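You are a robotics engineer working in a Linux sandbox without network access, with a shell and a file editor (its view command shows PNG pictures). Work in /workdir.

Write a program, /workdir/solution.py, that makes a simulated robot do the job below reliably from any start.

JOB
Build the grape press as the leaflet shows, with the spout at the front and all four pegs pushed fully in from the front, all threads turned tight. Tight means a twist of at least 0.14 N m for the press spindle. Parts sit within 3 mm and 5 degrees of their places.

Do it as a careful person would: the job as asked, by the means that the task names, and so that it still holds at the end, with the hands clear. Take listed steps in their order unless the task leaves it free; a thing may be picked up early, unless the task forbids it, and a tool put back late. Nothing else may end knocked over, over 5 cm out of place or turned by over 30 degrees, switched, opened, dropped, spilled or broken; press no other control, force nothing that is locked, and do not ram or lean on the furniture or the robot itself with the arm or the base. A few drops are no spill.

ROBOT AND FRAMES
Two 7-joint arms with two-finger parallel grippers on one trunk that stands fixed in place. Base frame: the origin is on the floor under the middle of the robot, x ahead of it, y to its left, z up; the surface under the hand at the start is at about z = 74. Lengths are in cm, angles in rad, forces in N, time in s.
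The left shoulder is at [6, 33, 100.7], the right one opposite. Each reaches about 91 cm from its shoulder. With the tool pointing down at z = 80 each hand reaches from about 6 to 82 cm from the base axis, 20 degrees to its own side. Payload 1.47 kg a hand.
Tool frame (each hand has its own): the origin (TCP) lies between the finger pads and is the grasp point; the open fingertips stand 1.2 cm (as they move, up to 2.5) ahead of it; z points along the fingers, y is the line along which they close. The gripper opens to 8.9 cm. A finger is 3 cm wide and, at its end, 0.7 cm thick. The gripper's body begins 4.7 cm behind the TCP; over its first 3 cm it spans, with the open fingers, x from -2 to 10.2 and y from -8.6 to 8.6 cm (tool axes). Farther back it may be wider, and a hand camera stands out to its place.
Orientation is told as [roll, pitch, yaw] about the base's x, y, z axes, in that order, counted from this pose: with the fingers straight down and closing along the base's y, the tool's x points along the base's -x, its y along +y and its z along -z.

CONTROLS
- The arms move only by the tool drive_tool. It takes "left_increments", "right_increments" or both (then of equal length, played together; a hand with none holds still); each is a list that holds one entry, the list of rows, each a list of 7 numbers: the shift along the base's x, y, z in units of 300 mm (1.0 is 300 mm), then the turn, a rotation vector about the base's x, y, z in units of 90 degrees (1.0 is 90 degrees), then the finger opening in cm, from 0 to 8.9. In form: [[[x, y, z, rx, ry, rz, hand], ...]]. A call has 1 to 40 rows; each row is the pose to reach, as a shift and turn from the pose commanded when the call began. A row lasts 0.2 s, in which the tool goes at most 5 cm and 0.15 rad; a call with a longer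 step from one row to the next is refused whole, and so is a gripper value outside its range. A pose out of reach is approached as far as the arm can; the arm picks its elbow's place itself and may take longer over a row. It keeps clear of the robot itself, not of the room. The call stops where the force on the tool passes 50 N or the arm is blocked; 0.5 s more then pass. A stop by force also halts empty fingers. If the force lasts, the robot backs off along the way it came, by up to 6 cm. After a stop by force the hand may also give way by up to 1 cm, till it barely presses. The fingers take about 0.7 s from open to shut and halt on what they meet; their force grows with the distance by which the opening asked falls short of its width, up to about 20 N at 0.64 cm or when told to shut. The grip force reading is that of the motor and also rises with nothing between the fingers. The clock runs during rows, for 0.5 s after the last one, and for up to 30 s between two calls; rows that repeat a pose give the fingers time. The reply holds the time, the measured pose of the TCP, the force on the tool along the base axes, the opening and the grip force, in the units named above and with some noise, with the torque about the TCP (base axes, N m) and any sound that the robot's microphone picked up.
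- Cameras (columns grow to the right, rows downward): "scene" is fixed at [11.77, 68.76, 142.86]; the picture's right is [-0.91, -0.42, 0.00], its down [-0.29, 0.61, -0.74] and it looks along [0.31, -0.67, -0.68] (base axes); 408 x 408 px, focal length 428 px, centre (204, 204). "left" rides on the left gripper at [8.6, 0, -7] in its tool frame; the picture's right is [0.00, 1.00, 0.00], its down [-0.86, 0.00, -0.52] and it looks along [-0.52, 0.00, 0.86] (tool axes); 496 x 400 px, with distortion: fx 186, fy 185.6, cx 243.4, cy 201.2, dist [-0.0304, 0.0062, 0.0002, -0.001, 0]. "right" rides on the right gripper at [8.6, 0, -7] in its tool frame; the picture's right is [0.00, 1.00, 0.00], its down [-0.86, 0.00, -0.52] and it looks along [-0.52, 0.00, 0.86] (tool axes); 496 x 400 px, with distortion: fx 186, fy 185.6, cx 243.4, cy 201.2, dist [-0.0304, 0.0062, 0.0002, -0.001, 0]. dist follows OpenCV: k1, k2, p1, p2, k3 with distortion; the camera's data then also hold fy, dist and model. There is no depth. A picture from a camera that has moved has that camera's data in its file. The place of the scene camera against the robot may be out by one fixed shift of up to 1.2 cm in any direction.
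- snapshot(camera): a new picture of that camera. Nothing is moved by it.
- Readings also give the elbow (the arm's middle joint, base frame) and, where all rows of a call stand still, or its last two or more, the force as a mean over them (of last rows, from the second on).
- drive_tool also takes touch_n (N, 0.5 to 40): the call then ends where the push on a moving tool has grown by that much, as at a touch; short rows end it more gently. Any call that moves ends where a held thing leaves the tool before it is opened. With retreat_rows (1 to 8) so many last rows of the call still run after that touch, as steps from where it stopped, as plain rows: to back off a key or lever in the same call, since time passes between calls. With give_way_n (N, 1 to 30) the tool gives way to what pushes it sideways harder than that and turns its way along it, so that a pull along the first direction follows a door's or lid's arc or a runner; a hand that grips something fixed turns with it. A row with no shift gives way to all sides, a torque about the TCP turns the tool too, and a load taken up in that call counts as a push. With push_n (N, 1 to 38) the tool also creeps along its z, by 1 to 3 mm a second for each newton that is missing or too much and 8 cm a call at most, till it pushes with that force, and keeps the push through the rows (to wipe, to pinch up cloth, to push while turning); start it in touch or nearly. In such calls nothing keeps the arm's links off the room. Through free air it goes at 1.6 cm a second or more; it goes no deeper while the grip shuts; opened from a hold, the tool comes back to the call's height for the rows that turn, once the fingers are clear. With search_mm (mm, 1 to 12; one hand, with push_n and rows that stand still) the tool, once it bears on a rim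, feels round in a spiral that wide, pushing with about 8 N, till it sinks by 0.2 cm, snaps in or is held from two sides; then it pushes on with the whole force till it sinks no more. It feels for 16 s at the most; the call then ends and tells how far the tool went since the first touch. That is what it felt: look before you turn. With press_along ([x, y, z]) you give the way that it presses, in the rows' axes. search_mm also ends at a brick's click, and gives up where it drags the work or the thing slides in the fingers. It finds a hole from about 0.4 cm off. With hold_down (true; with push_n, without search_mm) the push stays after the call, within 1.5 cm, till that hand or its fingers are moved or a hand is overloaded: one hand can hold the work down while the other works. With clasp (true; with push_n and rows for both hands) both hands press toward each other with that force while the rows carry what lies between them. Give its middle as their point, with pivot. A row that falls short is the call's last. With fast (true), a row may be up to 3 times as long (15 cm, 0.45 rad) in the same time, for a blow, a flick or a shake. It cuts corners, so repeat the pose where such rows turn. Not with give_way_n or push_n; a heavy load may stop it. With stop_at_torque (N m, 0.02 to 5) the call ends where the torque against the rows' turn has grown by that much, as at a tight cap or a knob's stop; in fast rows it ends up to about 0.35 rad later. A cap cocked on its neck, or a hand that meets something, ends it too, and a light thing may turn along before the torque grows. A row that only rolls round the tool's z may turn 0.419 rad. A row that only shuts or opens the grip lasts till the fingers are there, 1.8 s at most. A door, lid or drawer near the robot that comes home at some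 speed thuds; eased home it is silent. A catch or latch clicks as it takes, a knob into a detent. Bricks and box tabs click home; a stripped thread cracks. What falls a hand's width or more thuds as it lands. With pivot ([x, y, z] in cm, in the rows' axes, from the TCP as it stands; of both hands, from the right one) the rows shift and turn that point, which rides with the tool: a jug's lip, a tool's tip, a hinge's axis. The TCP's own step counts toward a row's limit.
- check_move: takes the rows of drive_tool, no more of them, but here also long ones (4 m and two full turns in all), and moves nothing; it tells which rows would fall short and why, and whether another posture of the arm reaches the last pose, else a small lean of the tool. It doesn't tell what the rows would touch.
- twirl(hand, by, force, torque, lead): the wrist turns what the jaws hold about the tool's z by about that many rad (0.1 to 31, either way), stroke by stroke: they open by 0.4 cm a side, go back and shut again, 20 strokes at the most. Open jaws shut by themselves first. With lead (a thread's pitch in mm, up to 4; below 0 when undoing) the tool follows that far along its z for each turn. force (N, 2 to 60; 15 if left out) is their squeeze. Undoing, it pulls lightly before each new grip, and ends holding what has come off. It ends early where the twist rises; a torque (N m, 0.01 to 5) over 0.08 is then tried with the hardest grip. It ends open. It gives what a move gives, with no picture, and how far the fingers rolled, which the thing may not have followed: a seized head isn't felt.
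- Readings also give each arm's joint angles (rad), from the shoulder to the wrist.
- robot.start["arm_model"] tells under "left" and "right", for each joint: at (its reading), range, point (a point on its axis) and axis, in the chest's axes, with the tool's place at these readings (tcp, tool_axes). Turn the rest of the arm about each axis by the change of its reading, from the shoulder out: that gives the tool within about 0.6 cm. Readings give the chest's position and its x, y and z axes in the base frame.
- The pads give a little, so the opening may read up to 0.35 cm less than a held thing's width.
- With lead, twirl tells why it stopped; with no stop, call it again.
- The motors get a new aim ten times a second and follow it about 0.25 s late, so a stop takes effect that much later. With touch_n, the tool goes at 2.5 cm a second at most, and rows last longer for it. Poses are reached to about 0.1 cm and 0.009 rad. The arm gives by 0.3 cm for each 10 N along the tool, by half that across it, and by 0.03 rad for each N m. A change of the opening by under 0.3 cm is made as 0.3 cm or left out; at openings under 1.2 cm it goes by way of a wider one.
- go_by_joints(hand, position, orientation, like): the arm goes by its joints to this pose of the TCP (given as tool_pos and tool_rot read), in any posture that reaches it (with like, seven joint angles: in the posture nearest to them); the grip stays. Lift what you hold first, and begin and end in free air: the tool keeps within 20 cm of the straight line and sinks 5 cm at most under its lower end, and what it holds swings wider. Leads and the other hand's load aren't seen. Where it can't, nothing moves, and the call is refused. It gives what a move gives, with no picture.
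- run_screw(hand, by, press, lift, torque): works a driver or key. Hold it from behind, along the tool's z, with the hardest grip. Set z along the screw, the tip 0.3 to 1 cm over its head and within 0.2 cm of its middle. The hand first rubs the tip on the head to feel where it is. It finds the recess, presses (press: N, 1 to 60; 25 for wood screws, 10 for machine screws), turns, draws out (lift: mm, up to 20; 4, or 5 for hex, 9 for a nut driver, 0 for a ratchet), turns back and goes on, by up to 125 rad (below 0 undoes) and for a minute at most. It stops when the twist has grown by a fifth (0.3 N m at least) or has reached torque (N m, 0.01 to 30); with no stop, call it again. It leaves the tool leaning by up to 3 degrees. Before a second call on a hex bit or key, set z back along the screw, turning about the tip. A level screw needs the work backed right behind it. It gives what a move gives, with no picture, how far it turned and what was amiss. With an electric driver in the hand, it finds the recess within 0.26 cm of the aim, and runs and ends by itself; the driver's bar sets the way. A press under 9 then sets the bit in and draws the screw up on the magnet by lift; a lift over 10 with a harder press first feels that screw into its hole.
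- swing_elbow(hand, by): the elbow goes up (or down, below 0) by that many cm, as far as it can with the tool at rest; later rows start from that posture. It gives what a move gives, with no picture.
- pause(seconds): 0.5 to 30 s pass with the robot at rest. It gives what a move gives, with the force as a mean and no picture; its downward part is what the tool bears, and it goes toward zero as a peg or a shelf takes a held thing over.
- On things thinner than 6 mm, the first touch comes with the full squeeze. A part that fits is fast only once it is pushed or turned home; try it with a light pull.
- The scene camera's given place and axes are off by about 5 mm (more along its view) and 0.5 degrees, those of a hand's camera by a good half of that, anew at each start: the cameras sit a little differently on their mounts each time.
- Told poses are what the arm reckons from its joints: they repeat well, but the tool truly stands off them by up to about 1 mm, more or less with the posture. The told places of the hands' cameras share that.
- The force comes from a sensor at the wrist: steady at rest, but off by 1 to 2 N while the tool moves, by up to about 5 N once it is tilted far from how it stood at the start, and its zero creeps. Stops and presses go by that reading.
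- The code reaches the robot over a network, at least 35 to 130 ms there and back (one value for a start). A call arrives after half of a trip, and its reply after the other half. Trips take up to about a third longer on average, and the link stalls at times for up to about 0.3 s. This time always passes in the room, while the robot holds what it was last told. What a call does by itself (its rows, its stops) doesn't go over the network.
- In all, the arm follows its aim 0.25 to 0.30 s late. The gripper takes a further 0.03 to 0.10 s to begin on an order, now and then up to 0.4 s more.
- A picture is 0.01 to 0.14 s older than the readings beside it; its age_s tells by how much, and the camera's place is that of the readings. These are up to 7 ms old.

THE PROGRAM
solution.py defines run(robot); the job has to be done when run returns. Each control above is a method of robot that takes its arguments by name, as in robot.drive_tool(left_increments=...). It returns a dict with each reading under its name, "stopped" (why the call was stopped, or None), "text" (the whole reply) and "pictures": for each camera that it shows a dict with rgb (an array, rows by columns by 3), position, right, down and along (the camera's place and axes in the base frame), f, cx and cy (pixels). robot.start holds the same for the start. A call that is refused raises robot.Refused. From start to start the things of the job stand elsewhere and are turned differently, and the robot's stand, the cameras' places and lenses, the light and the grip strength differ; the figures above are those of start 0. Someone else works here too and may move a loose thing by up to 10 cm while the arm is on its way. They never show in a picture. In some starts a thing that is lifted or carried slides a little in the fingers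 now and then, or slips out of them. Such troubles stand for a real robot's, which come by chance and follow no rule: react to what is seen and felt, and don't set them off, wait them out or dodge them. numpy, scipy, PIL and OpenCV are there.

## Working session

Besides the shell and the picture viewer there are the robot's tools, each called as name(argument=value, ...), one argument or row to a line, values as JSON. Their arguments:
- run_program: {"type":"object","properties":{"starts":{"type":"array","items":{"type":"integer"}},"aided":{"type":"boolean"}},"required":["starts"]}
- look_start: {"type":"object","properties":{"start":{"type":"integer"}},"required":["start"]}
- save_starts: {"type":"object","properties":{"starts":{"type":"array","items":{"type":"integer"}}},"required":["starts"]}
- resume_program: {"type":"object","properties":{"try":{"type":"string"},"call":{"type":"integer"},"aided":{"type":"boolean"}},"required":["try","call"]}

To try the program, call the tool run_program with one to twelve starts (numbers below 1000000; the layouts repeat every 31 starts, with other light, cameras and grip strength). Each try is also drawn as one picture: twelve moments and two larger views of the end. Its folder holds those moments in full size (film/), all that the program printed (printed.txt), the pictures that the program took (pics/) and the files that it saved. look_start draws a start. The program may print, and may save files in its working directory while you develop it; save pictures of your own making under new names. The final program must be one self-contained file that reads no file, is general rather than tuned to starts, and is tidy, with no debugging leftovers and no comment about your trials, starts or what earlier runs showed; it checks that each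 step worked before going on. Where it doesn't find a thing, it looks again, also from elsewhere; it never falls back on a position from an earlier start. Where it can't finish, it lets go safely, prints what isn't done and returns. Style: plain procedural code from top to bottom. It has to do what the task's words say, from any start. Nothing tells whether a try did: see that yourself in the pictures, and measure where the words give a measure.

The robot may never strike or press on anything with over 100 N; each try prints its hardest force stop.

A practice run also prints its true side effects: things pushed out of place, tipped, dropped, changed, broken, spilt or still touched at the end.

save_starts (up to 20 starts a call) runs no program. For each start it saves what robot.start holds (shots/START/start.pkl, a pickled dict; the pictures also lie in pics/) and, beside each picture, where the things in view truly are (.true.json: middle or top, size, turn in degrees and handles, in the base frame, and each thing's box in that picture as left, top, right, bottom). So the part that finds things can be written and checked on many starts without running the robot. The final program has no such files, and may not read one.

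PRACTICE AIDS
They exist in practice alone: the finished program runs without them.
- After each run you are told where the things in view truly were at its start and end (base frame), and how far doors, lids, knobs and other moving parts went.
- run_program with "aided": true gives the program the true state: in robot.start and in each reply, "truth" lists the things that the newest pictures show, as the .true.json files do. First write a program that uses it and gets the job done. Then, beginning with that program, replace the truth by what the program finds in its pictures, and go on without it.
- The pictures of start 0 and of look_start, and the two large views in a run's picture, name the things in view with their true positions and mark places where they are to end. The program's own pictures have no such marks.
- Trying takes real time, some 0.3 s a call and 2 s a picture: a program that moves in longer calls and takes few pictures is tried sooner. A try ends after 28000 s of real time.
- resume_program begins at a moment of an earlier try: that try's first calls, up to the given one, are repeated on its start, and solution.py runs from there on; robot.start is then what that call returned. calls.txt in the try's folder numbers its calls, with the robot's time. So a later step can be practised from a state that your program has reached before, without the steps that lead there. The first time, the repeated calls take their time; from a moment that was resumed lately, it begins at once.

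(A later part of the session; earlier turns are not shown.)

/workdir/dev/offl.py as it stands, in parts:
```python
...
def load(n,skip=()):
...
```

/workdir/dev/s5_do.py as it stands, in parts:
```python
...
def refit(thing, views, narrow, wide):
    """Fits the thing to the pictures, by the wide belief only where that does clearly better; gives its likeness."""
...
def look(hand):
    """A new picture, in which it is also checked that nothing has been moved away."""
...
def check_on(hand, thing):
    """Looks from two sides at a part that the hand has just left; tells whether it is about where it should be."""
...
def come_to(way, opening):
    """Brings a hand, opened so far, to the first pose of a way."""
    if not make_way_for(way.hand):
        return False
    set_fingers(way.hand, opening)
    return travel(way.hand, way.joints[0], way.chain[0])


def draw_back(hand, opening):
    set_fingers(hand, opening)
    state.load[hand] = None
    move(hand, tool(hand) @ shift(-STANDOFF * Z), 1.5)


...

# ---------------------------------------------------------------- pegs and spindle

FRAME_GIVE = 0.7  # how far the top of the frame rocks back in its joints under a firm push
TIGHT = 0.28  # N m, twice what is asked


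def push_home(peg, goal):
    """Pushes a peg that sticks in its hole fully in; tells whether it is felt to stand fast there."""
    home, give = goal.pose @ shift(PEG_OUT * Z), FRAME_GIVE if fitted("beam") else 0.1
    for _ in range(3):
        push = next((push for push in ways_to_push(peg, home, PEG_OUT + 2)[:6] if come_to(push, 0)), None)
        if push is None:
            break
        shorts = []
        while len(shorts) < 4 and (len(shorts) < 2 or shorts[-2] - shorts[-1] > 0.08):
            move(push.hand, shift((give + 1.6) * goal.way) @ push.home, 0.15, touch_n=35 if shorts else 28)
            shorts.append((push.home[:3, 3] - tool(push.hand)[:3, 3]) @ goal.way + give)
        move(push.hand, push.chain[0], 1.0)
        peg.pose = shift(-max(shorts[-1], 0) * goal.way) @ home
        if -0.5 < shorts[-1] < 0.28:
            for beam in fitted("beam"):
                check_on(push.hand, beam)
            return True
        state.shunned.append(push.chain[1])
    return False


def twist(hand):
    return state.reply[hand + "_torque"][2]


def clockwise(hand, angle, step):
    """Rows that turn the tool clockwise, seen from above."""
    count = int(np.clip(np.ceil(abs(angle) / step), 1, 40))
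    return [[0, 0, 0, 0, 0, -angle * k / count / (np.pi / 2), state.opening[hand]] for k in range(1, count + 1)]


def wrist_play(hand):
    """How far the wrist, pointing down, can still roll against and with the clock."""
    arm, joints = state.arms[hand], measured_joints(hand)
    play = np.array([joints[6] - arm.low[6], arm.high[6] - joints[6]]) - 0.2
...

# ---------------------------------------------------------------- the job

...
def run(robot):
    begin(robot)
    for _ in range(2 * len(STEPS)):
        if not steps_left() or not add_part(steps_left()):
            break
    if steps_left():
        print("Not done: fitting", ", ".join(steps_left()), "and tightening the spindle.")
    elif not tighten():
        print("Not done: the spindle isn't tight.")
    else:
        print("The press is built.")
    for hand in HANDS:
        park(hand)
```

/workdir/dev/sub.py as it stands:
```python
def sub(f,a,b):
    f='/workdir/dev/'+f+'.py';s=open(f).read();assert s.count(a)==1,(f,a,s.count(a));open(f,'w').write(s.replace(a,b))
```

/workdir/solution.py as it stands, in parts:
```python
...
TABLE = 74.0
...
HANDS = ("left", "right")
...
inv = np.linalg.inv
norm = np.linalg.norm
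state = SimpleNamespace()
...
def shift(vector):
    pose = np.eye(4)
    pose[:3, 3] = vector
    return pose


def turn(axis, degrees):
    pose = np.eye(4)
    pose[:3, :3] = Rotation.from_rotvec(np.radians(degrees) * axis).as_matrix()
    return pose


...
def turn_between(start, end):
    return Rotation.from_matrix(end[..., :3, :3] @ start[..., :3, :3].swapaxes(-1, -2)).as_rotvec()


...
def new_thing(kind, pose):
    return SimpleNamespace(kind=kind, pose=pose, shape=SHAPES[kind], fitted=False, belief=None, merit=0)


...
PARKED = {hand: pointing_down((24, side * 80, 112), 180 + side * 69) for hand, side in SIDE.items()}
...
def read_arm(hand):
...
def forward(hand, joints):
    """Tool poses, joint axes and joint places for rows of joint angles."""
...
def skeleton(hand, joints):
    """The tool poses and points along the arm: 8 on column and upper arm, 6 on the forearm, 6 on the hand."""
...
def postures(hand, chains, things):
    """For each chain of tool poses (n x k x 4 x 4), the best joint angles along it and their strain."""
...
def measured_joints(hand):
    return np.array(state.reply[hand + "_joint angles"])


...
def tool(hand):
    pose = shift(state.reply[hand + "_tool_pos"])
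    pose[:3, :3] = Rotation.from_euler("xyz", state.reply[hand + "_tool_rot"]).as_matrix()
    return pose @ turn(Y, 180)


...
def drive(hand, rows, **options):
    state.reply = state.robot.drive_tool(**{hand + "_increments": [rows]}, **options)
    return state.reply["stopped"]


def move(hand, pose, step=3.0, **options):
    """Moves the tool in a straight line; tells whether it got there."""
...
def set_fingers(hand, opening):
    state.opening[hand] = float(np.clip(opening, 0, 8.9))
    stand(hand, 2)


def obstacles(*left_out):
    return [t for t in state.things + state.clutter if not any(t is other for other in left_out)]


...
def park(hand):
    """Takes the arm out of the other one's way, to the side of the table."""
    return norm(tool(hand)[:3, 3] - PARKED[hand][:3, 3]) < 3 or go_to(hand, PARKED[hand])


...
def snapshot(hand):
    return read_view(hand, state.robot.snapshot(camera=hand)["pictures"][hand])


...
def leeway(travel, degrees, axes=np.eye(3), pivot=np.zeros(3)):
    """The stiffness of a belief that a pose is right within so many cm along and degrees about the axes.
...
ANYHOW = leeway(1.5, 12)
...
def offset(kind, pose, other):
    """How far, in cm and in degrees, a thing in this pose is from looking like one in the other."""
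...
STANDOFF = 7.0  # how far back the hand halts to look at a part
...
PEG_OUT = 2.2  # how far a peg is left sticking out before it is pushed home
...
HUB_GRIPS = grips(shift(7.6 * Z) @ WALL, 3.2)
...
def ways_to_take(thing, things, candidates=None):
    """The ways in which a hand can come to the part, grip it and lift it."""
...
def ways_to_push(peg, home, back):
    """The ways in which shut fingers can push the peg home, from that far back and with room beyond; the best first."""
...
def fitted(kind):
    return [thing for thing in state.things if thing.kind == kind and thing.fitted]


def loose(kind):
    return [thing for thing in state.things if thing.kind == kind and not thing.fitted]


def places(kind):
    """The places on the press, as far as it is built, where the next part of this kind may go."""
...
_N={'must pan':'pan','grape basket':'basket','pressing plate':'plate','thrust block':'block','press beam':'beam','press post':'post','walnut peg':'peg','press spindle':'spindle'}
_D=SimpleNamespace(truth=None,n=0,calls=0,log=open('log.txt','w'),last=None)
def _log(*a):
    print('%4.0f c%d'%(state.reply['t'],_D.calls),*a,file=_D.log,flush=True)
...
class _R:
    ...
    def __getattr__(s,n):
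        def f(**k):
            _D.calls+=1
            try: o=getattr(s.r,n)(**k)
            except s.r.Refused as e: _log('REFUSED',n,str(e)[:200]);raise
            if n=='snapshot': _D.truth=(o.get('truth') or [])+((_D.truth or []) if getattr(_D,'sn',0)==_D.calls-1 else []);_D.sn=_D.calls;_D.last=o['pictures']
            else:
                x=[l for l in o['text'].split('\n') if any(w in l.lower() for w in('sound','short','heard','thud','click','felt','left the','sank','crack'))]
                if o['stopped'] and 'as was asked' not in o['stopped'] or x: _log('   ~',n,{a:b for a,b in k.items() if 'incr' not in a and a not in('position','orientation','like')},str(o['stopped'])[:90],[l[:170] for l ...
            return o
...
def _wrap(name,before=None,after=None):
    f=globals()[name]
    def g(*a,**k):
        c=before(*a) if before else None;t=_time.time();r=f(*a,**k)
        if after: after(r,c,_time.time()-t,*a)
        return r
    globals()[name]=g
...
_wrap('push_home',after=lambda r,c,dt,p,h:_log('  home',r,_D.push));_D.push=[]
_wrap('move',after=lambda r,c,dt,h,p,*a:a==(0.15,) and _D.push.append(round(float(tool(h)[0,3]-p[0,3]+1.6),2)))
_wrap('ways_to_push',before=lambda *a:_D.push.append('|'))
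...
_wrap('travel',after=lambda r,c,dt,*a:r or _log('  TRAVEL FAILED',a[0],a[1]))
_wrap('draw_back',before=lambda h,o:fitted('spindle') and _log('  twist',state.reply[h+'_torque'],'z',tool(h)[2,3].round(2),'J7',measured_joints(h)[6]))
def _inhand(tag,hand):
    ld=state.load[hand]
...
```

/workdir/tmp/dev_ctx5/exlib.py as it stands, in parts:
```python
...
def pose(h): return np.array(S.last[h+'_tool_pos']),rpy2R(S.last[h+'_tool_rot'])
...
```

View /workdir/runs/025_start4/film.png

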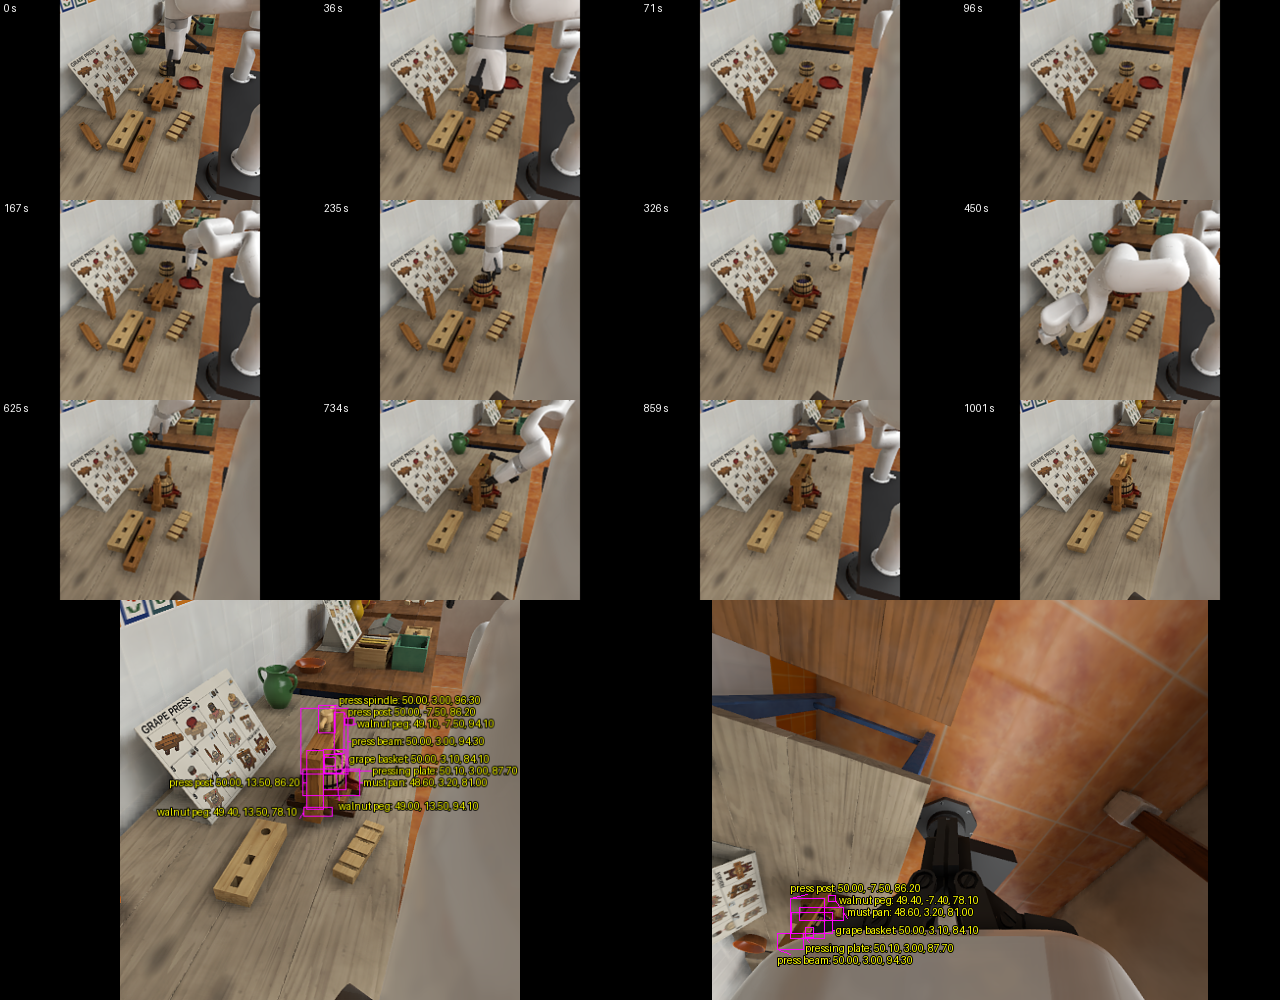

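```bash
cd /workdir; cat dev/exp.sh; python3 - <<'E'
f='/workdir/dev/s5_do.py';s=open(f).read()
a=s.index('# ---------------------------------------------------------------- pegs and spindle');b=s.index('# ---------------------------------------------------------------- the job')
s=s[:a]+'''# ---------------------------------------------------------------- pegs and spindle

FRAME_GIVE = 0.7  # how far the top of the frame rocks back in its joints under a firm push
TIGHT = 0.22  # N m, well over what is asked
SPINDLE_DOWN = 17.5  # the height of the spindle's tip over the table when it bears on the block


def come_to_push(peg, home):
    """Brings shut fingers in front of the peg; gives the way in which they are to push it."""
    return next((push for push in ways_to_push(peg, home, PEG_OUT + 2)[:6] if come_to(push, 0)), None)


def push_to(push, way, beyond, force):
    """Pushes toward so far beyond the peg's home, with that force at most; gives how far beyond it the fingers came."""
    pushing = -np.dot(state.reply[push.hand + "_wrist_force"], way)
    move(push.hand, shift(beyond * way) @ push.home, 0.15, touch_n=float(np.clip(force - pushing, 3, 40)))
    return (tool(push.hand)[:3, 3] - push.home[:3, 3]) @ way


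def push_home(peg, goal):
    """Pushes a peg that sticks in its hole fully in; tells whether it is felt to stand fast there."""
    home, give = goal.pose @ shift(PEG_OUT * Z), FRAME_GIVE if fitted("beam") else 0.1
    for _ in range(3):
        push = come_to_push(peg, home)
        if push is None:
            break
        move(push.hand, shift(-(PEG_OUT + 0.8) * goal.way) @ push.home, 0.5, touch_n=6)
        depths = []
        for force in (30, 36, 38, 38):
            depths.append(push_to(push, goal.way, give + 1.6, force) - give)
            if len(depths) > 1 and depths[-1] - depths[-2] < 0.08:
                break
        move(push.hand, push.chain[0], 1.0)
        peg.pose = shift(min(max(depths), 0) * goal.way) @ home
        if -0.28 < max(depths) < 0.5:
            for beam in fitted("beam"):
                check_on(push.hand, beam)
            return True
        state.shunned.append(push.chain[1])
    return False


def reseat(peg):
    """Eases a peg that may have crept out back home, without rocking the frame; tells whether it is there."""
    push, way = come_to_push(peg, peg.pose), peg.pose[:3, 2]
    if push is None:
        return False
    move(push.hand, shift(-1.2 * way) @ push.home, 0.5, touch_n=6)
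    aim = depth = 0.2
    for _ in range(4):
        aim += 0.2 - depth
        depth = push_to(push, way, min(aim, 1.5), 30)
        if depth > 0.1:
            break
    move(push.hand, push.chain[0], 1.0)
    return depth > -0.15


def twist(hand):
    return state.reply[hand + "_torque"][2]


def clockwise(hand, angle, step):
    """Rows that turn the tool clockwise, seen from above."""
    count = int(np.clip(np.ceil(abs(angle) / step), 1, 40))
    return [[0, 0, 0, 0, 0, -angle * k / count / (np.pi / 2), state.opening[hand]] for k in range(1, count + 1)]


def wrist_play(hand):
    """How far the wrist, pointing down, can still roll against and with the clock."""
    arm, joints = state.arms[hand], measured_joints(hand)
    play = np.array([joints[6] - arm.low[6], arm.high[6] - joints[6]]) - 0.2
    return play if forward(hand, joints[None])[1][0, 6, 2] < 0 else play[::-1]


def stroke(hand, idle):
    """Turns the gripped spindle by half a turn, and slowly on where it meets resistance; tells whether it took the full twist."""
    if not drive(hand, clockwise(hand, min(np.pi, wrist_play(hand)[1]), 0.2), push_n=4, stop_at_torque=0.08):
        return False
    for _ in range(3):
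        borne, play = twist(hand) - idle, wrist_play(hand)[1]
        if borne >= TIGHT or play < 0.1:
            break
        stopped = drive(hand, clockwise(hand, min(0.8, play), 0.02), stop_at_torque=max(0.03, TIGHT - borne))
        if stopped:
            return "torque" in stopped
    return twist(hand) - idle >= TIGHT


def tighten():
    """Screws the spindle down by its hub; tells whether it ended down and tight."""
    spindle, nut = fitted("spindle")[0], fitted("beam")[0].pose[:2, 3]
    takes = sorted(ways_to_take(spindle, obstacles(spindle), HUB_GRIPS), key=effort)
    hand = next((take.hand for take in takes if come_to(take, take.opening)), None)
    for _ in range(16 if hand else 0):
        refit(spindle, [look(hand)], leeway((0.1, 0.1, 0.15), (1, 1, 3)), leeway((0.2, 0.2, 0.6), (2, 2, 20)))
        above = shift((*nut, spindle.pose[2, 3] + STANDOFF)) @ turn(Z, np.degrees(np.arctan2(*spindle.pose[1::-1, 0])))
        above = above @ HUB_GRIPS[0].pose
        back = wrist_play(hand)[0]
        drive(hand, clockwise(hand, (back + turn_between(above, tool(hand))[2]) % np.pi - back, 0.4))
        above = min((above, above @ turn(Z, 180)), key=lambda pose: norm(turn_between(pose, tool(hand))))
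        tight = False
        if move(hand, shift(-3.5 * Z) @ above) and move(hand, shift(-STANDOFF * Z) @ above, 0.5, touch_n=6):
            idle = twist(hand)
            set_fingers(hand, 0)
            start = tool(hand)
            if abs(state.reply[hand + "_grip_width"] - HUB_GRIPS[0].width) < 0.45:
                tight = stroke(hand, idle)
                spindle.pose = tool(hand) @ inv(start) @ spindle.pose
        draw_back(hand, HUB_GRIPS[0].openings[0])
        if tight and spindle.pose[2, 3] < TABLE + SPINDLE_DOWN + 0.4:
            return True
    return False


'''+s[b:]
open(f,'w').write(s)
exec(open('/workdir/dev/sub.py').read())
sub('s5_do','''    else:
        print("The press is built.")''','''    elif not all([reseat(peg) for peg in fitted("peg") if peg.pose[2, 3] > TABLE + 10]):
        print("Not done: an upper peg isn't fully in.")
    else:
        print(f"The press is built, and its spindle took a twist of {TIGHT} N m.")''')
sub('debug',"            _D.calls+=1\n","            _D.calls+=1\n            if _D.calls>1500 or _time.time()-_D.t0>4500: raise RuntimeError('budget')\n")
sub('debug',"last=None)","last=None,t0=_time.time())")
sub('debug',"_wrap('move',after=lambda r,c,dt,h,p,*a:a==(0.15,) and _D.push.append(round(float(tool(h)[0,3]-p[0,3]+1.6),2)))","_wrap('push_to',after=lambda r,c,dt,p,*a:_D.push.append((round(float(r),2),state.reply[p.hand+'_wrist_force'][0])))\n_wrap('reseat',after=lambda r,c,dt,p:(_log('  reseat',r,_D.push),_D.push.clear()))\n_wrap('stroke',after=lambda r,c,dt,h,i:_log('  stroke',r,'idle',i,state.reply[h+'_torque'],'z',tool(h)[2,3].round(2),'J7',measured_joints(h)[6]))")
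sub('debug',"_wrap('draw_back',before=lambda h,o:fitted('spindle') and _log('  twist',state.reply[h+'_torque'],'z',tool(h)[2,3].round(2),'J7',measured_joints(h)[6]))\n","")
E
grep -n "while" dev/s[0-5]*.py
cat > dev/ex3.py <<'E'
def restore(robot,f):
    d=_pickle.load(open(f,'rb'));state.robot=robot;state.reply=robot.start if 'left_tool_pos' in robot.start else d['reply']
    state.arms={h:read_arm(h) for h in HANDS};state.things=[]
    for k,p,ft,b in d['things']:
        t=new_thing(k,p);t.fitted=ft;t.belief=b;t.merit=.6;state.things.append(t)
    state.clutter=[new_thing(k,p) for k,p in d['clutter']];state.mounts=d['mounts'];state.tints=d['tints'];state.table=d['table'];state.cameras=d['cameras']
    state.opening={h:0. for h in HANDS};state.load={h:None for h in HANDS};state.lost=[];state.shunned=[];state.surveys=1;state.stale=False
    state.idle={h:np.full((1,3),999.) for h in HANDS}
    state.parked={h:skeleton(h,postures(h,PARKED[h][None,None],[])[0][0])[1][0] for h in HANDS}
    return d
def T(tag,cams=('scene',)):
    tr=[t for c in cams for t in state.robot.snapshot(camera=c).get('truth') or []]
    _log('TRUTH',tag,sorted({(t['name'][-6:],*t['centre'],t['yaw']) for t in tr if t['centre'][2]>87.5 and 'leaf' not in t['name']}),{h:state.reply[h+'_wrist_force'] for h in HANDS})
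E
cat dev/ex3.py > tmp/e.py; cat >> tmp/e.py <<'E'
def run(robot):
    d=restore(_R(robot),'/workdir/runs/025_start4/d063_hover_spindle.pkl');h='left'
    sp=loose('spindle')[0];state.load[h]=SimpleNamespace(thing=sp,pose=inv(tool(h))@d['end'],width=2.05)
    goal=min(places('spindle'),key=lambda g:offset('spindle',g.pose,d['end'])[1]);pose=shift(-4.5*Z)@tool(h)
    C=('scene','left');T('hover',C)
    move(h,shift(2.6*Z)@pose,.7,touch_n=5);T('before',C)
    for z in(1.5,.5,0,-.2,-.7):
        r=move(h,shift(z*Z)@pose,.2,touch_n=4);T('down %s %.2f'%(r,tool(h)[2,3]-pose[2,3]),C)
        if not r: break
    sp.pose=goal.pose;sp.belief=ANYHOW
    set_fingers(h,3.65);T('open',C);state.load[h]=None
    move(h,tool(h)@shift(-7*Z),1.5);T('back',C)
    check_on(h,sp);T('checked',C);sp.fitted=True
    _log(tighten());T('tight',C)
    for p in fitted('peg'):
        if p.pose[2,3]>84: reseat(p);T('reseat',('scene','left','right'))
    for h in HANDS: park(h)
E
dev/exp.sh tmp/e.py; tail -5 solution.py
```

```text
#!/bin/bash
# exp.sh file : modules + experiment
cd /workdir/dev; cat s0_parts.py s1_arm.py s2_see.py s3_find.py s4_plan.py s5_do.py $1 > ../solution.py; python3 -m py_compile ../solution.py
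        print("Not done: an upper peg isn't fully in.")
    else:
        print(f"The press is built, and its spindle took a twist of {TIGHT} N m.")
    for hand in HANDS:
        park(hand)cat: tmp/e.py: No such file or directory
```

```bash
cd /workdir; wc -l dev/s*.py; ls runs | tail -20
```

```text
  194 dev/s0_parts.py
  289 dev/s1_arm.py
  288 dev/s2_see.py
  237 dev/s3_find.py
  291 dev/s4_plan.py
  375 dev/s5_do.py
   15 dev/scat.py
   22 dev/selfcol.py
    6 dev/show.py
    6 dev/show2.py
    6 dev/showsurvey.py
    2 dev/sub.py
 1731 total
023_start0
023_start7
024_start0
024_start1
024_start2
024_start3
024_start4
024_start5
024_start6
024_start7
024_start8
024_start9
025_start0
025_start1
025_start2
025_start3
025_start4
025_start5
025_start6
025_start9
```

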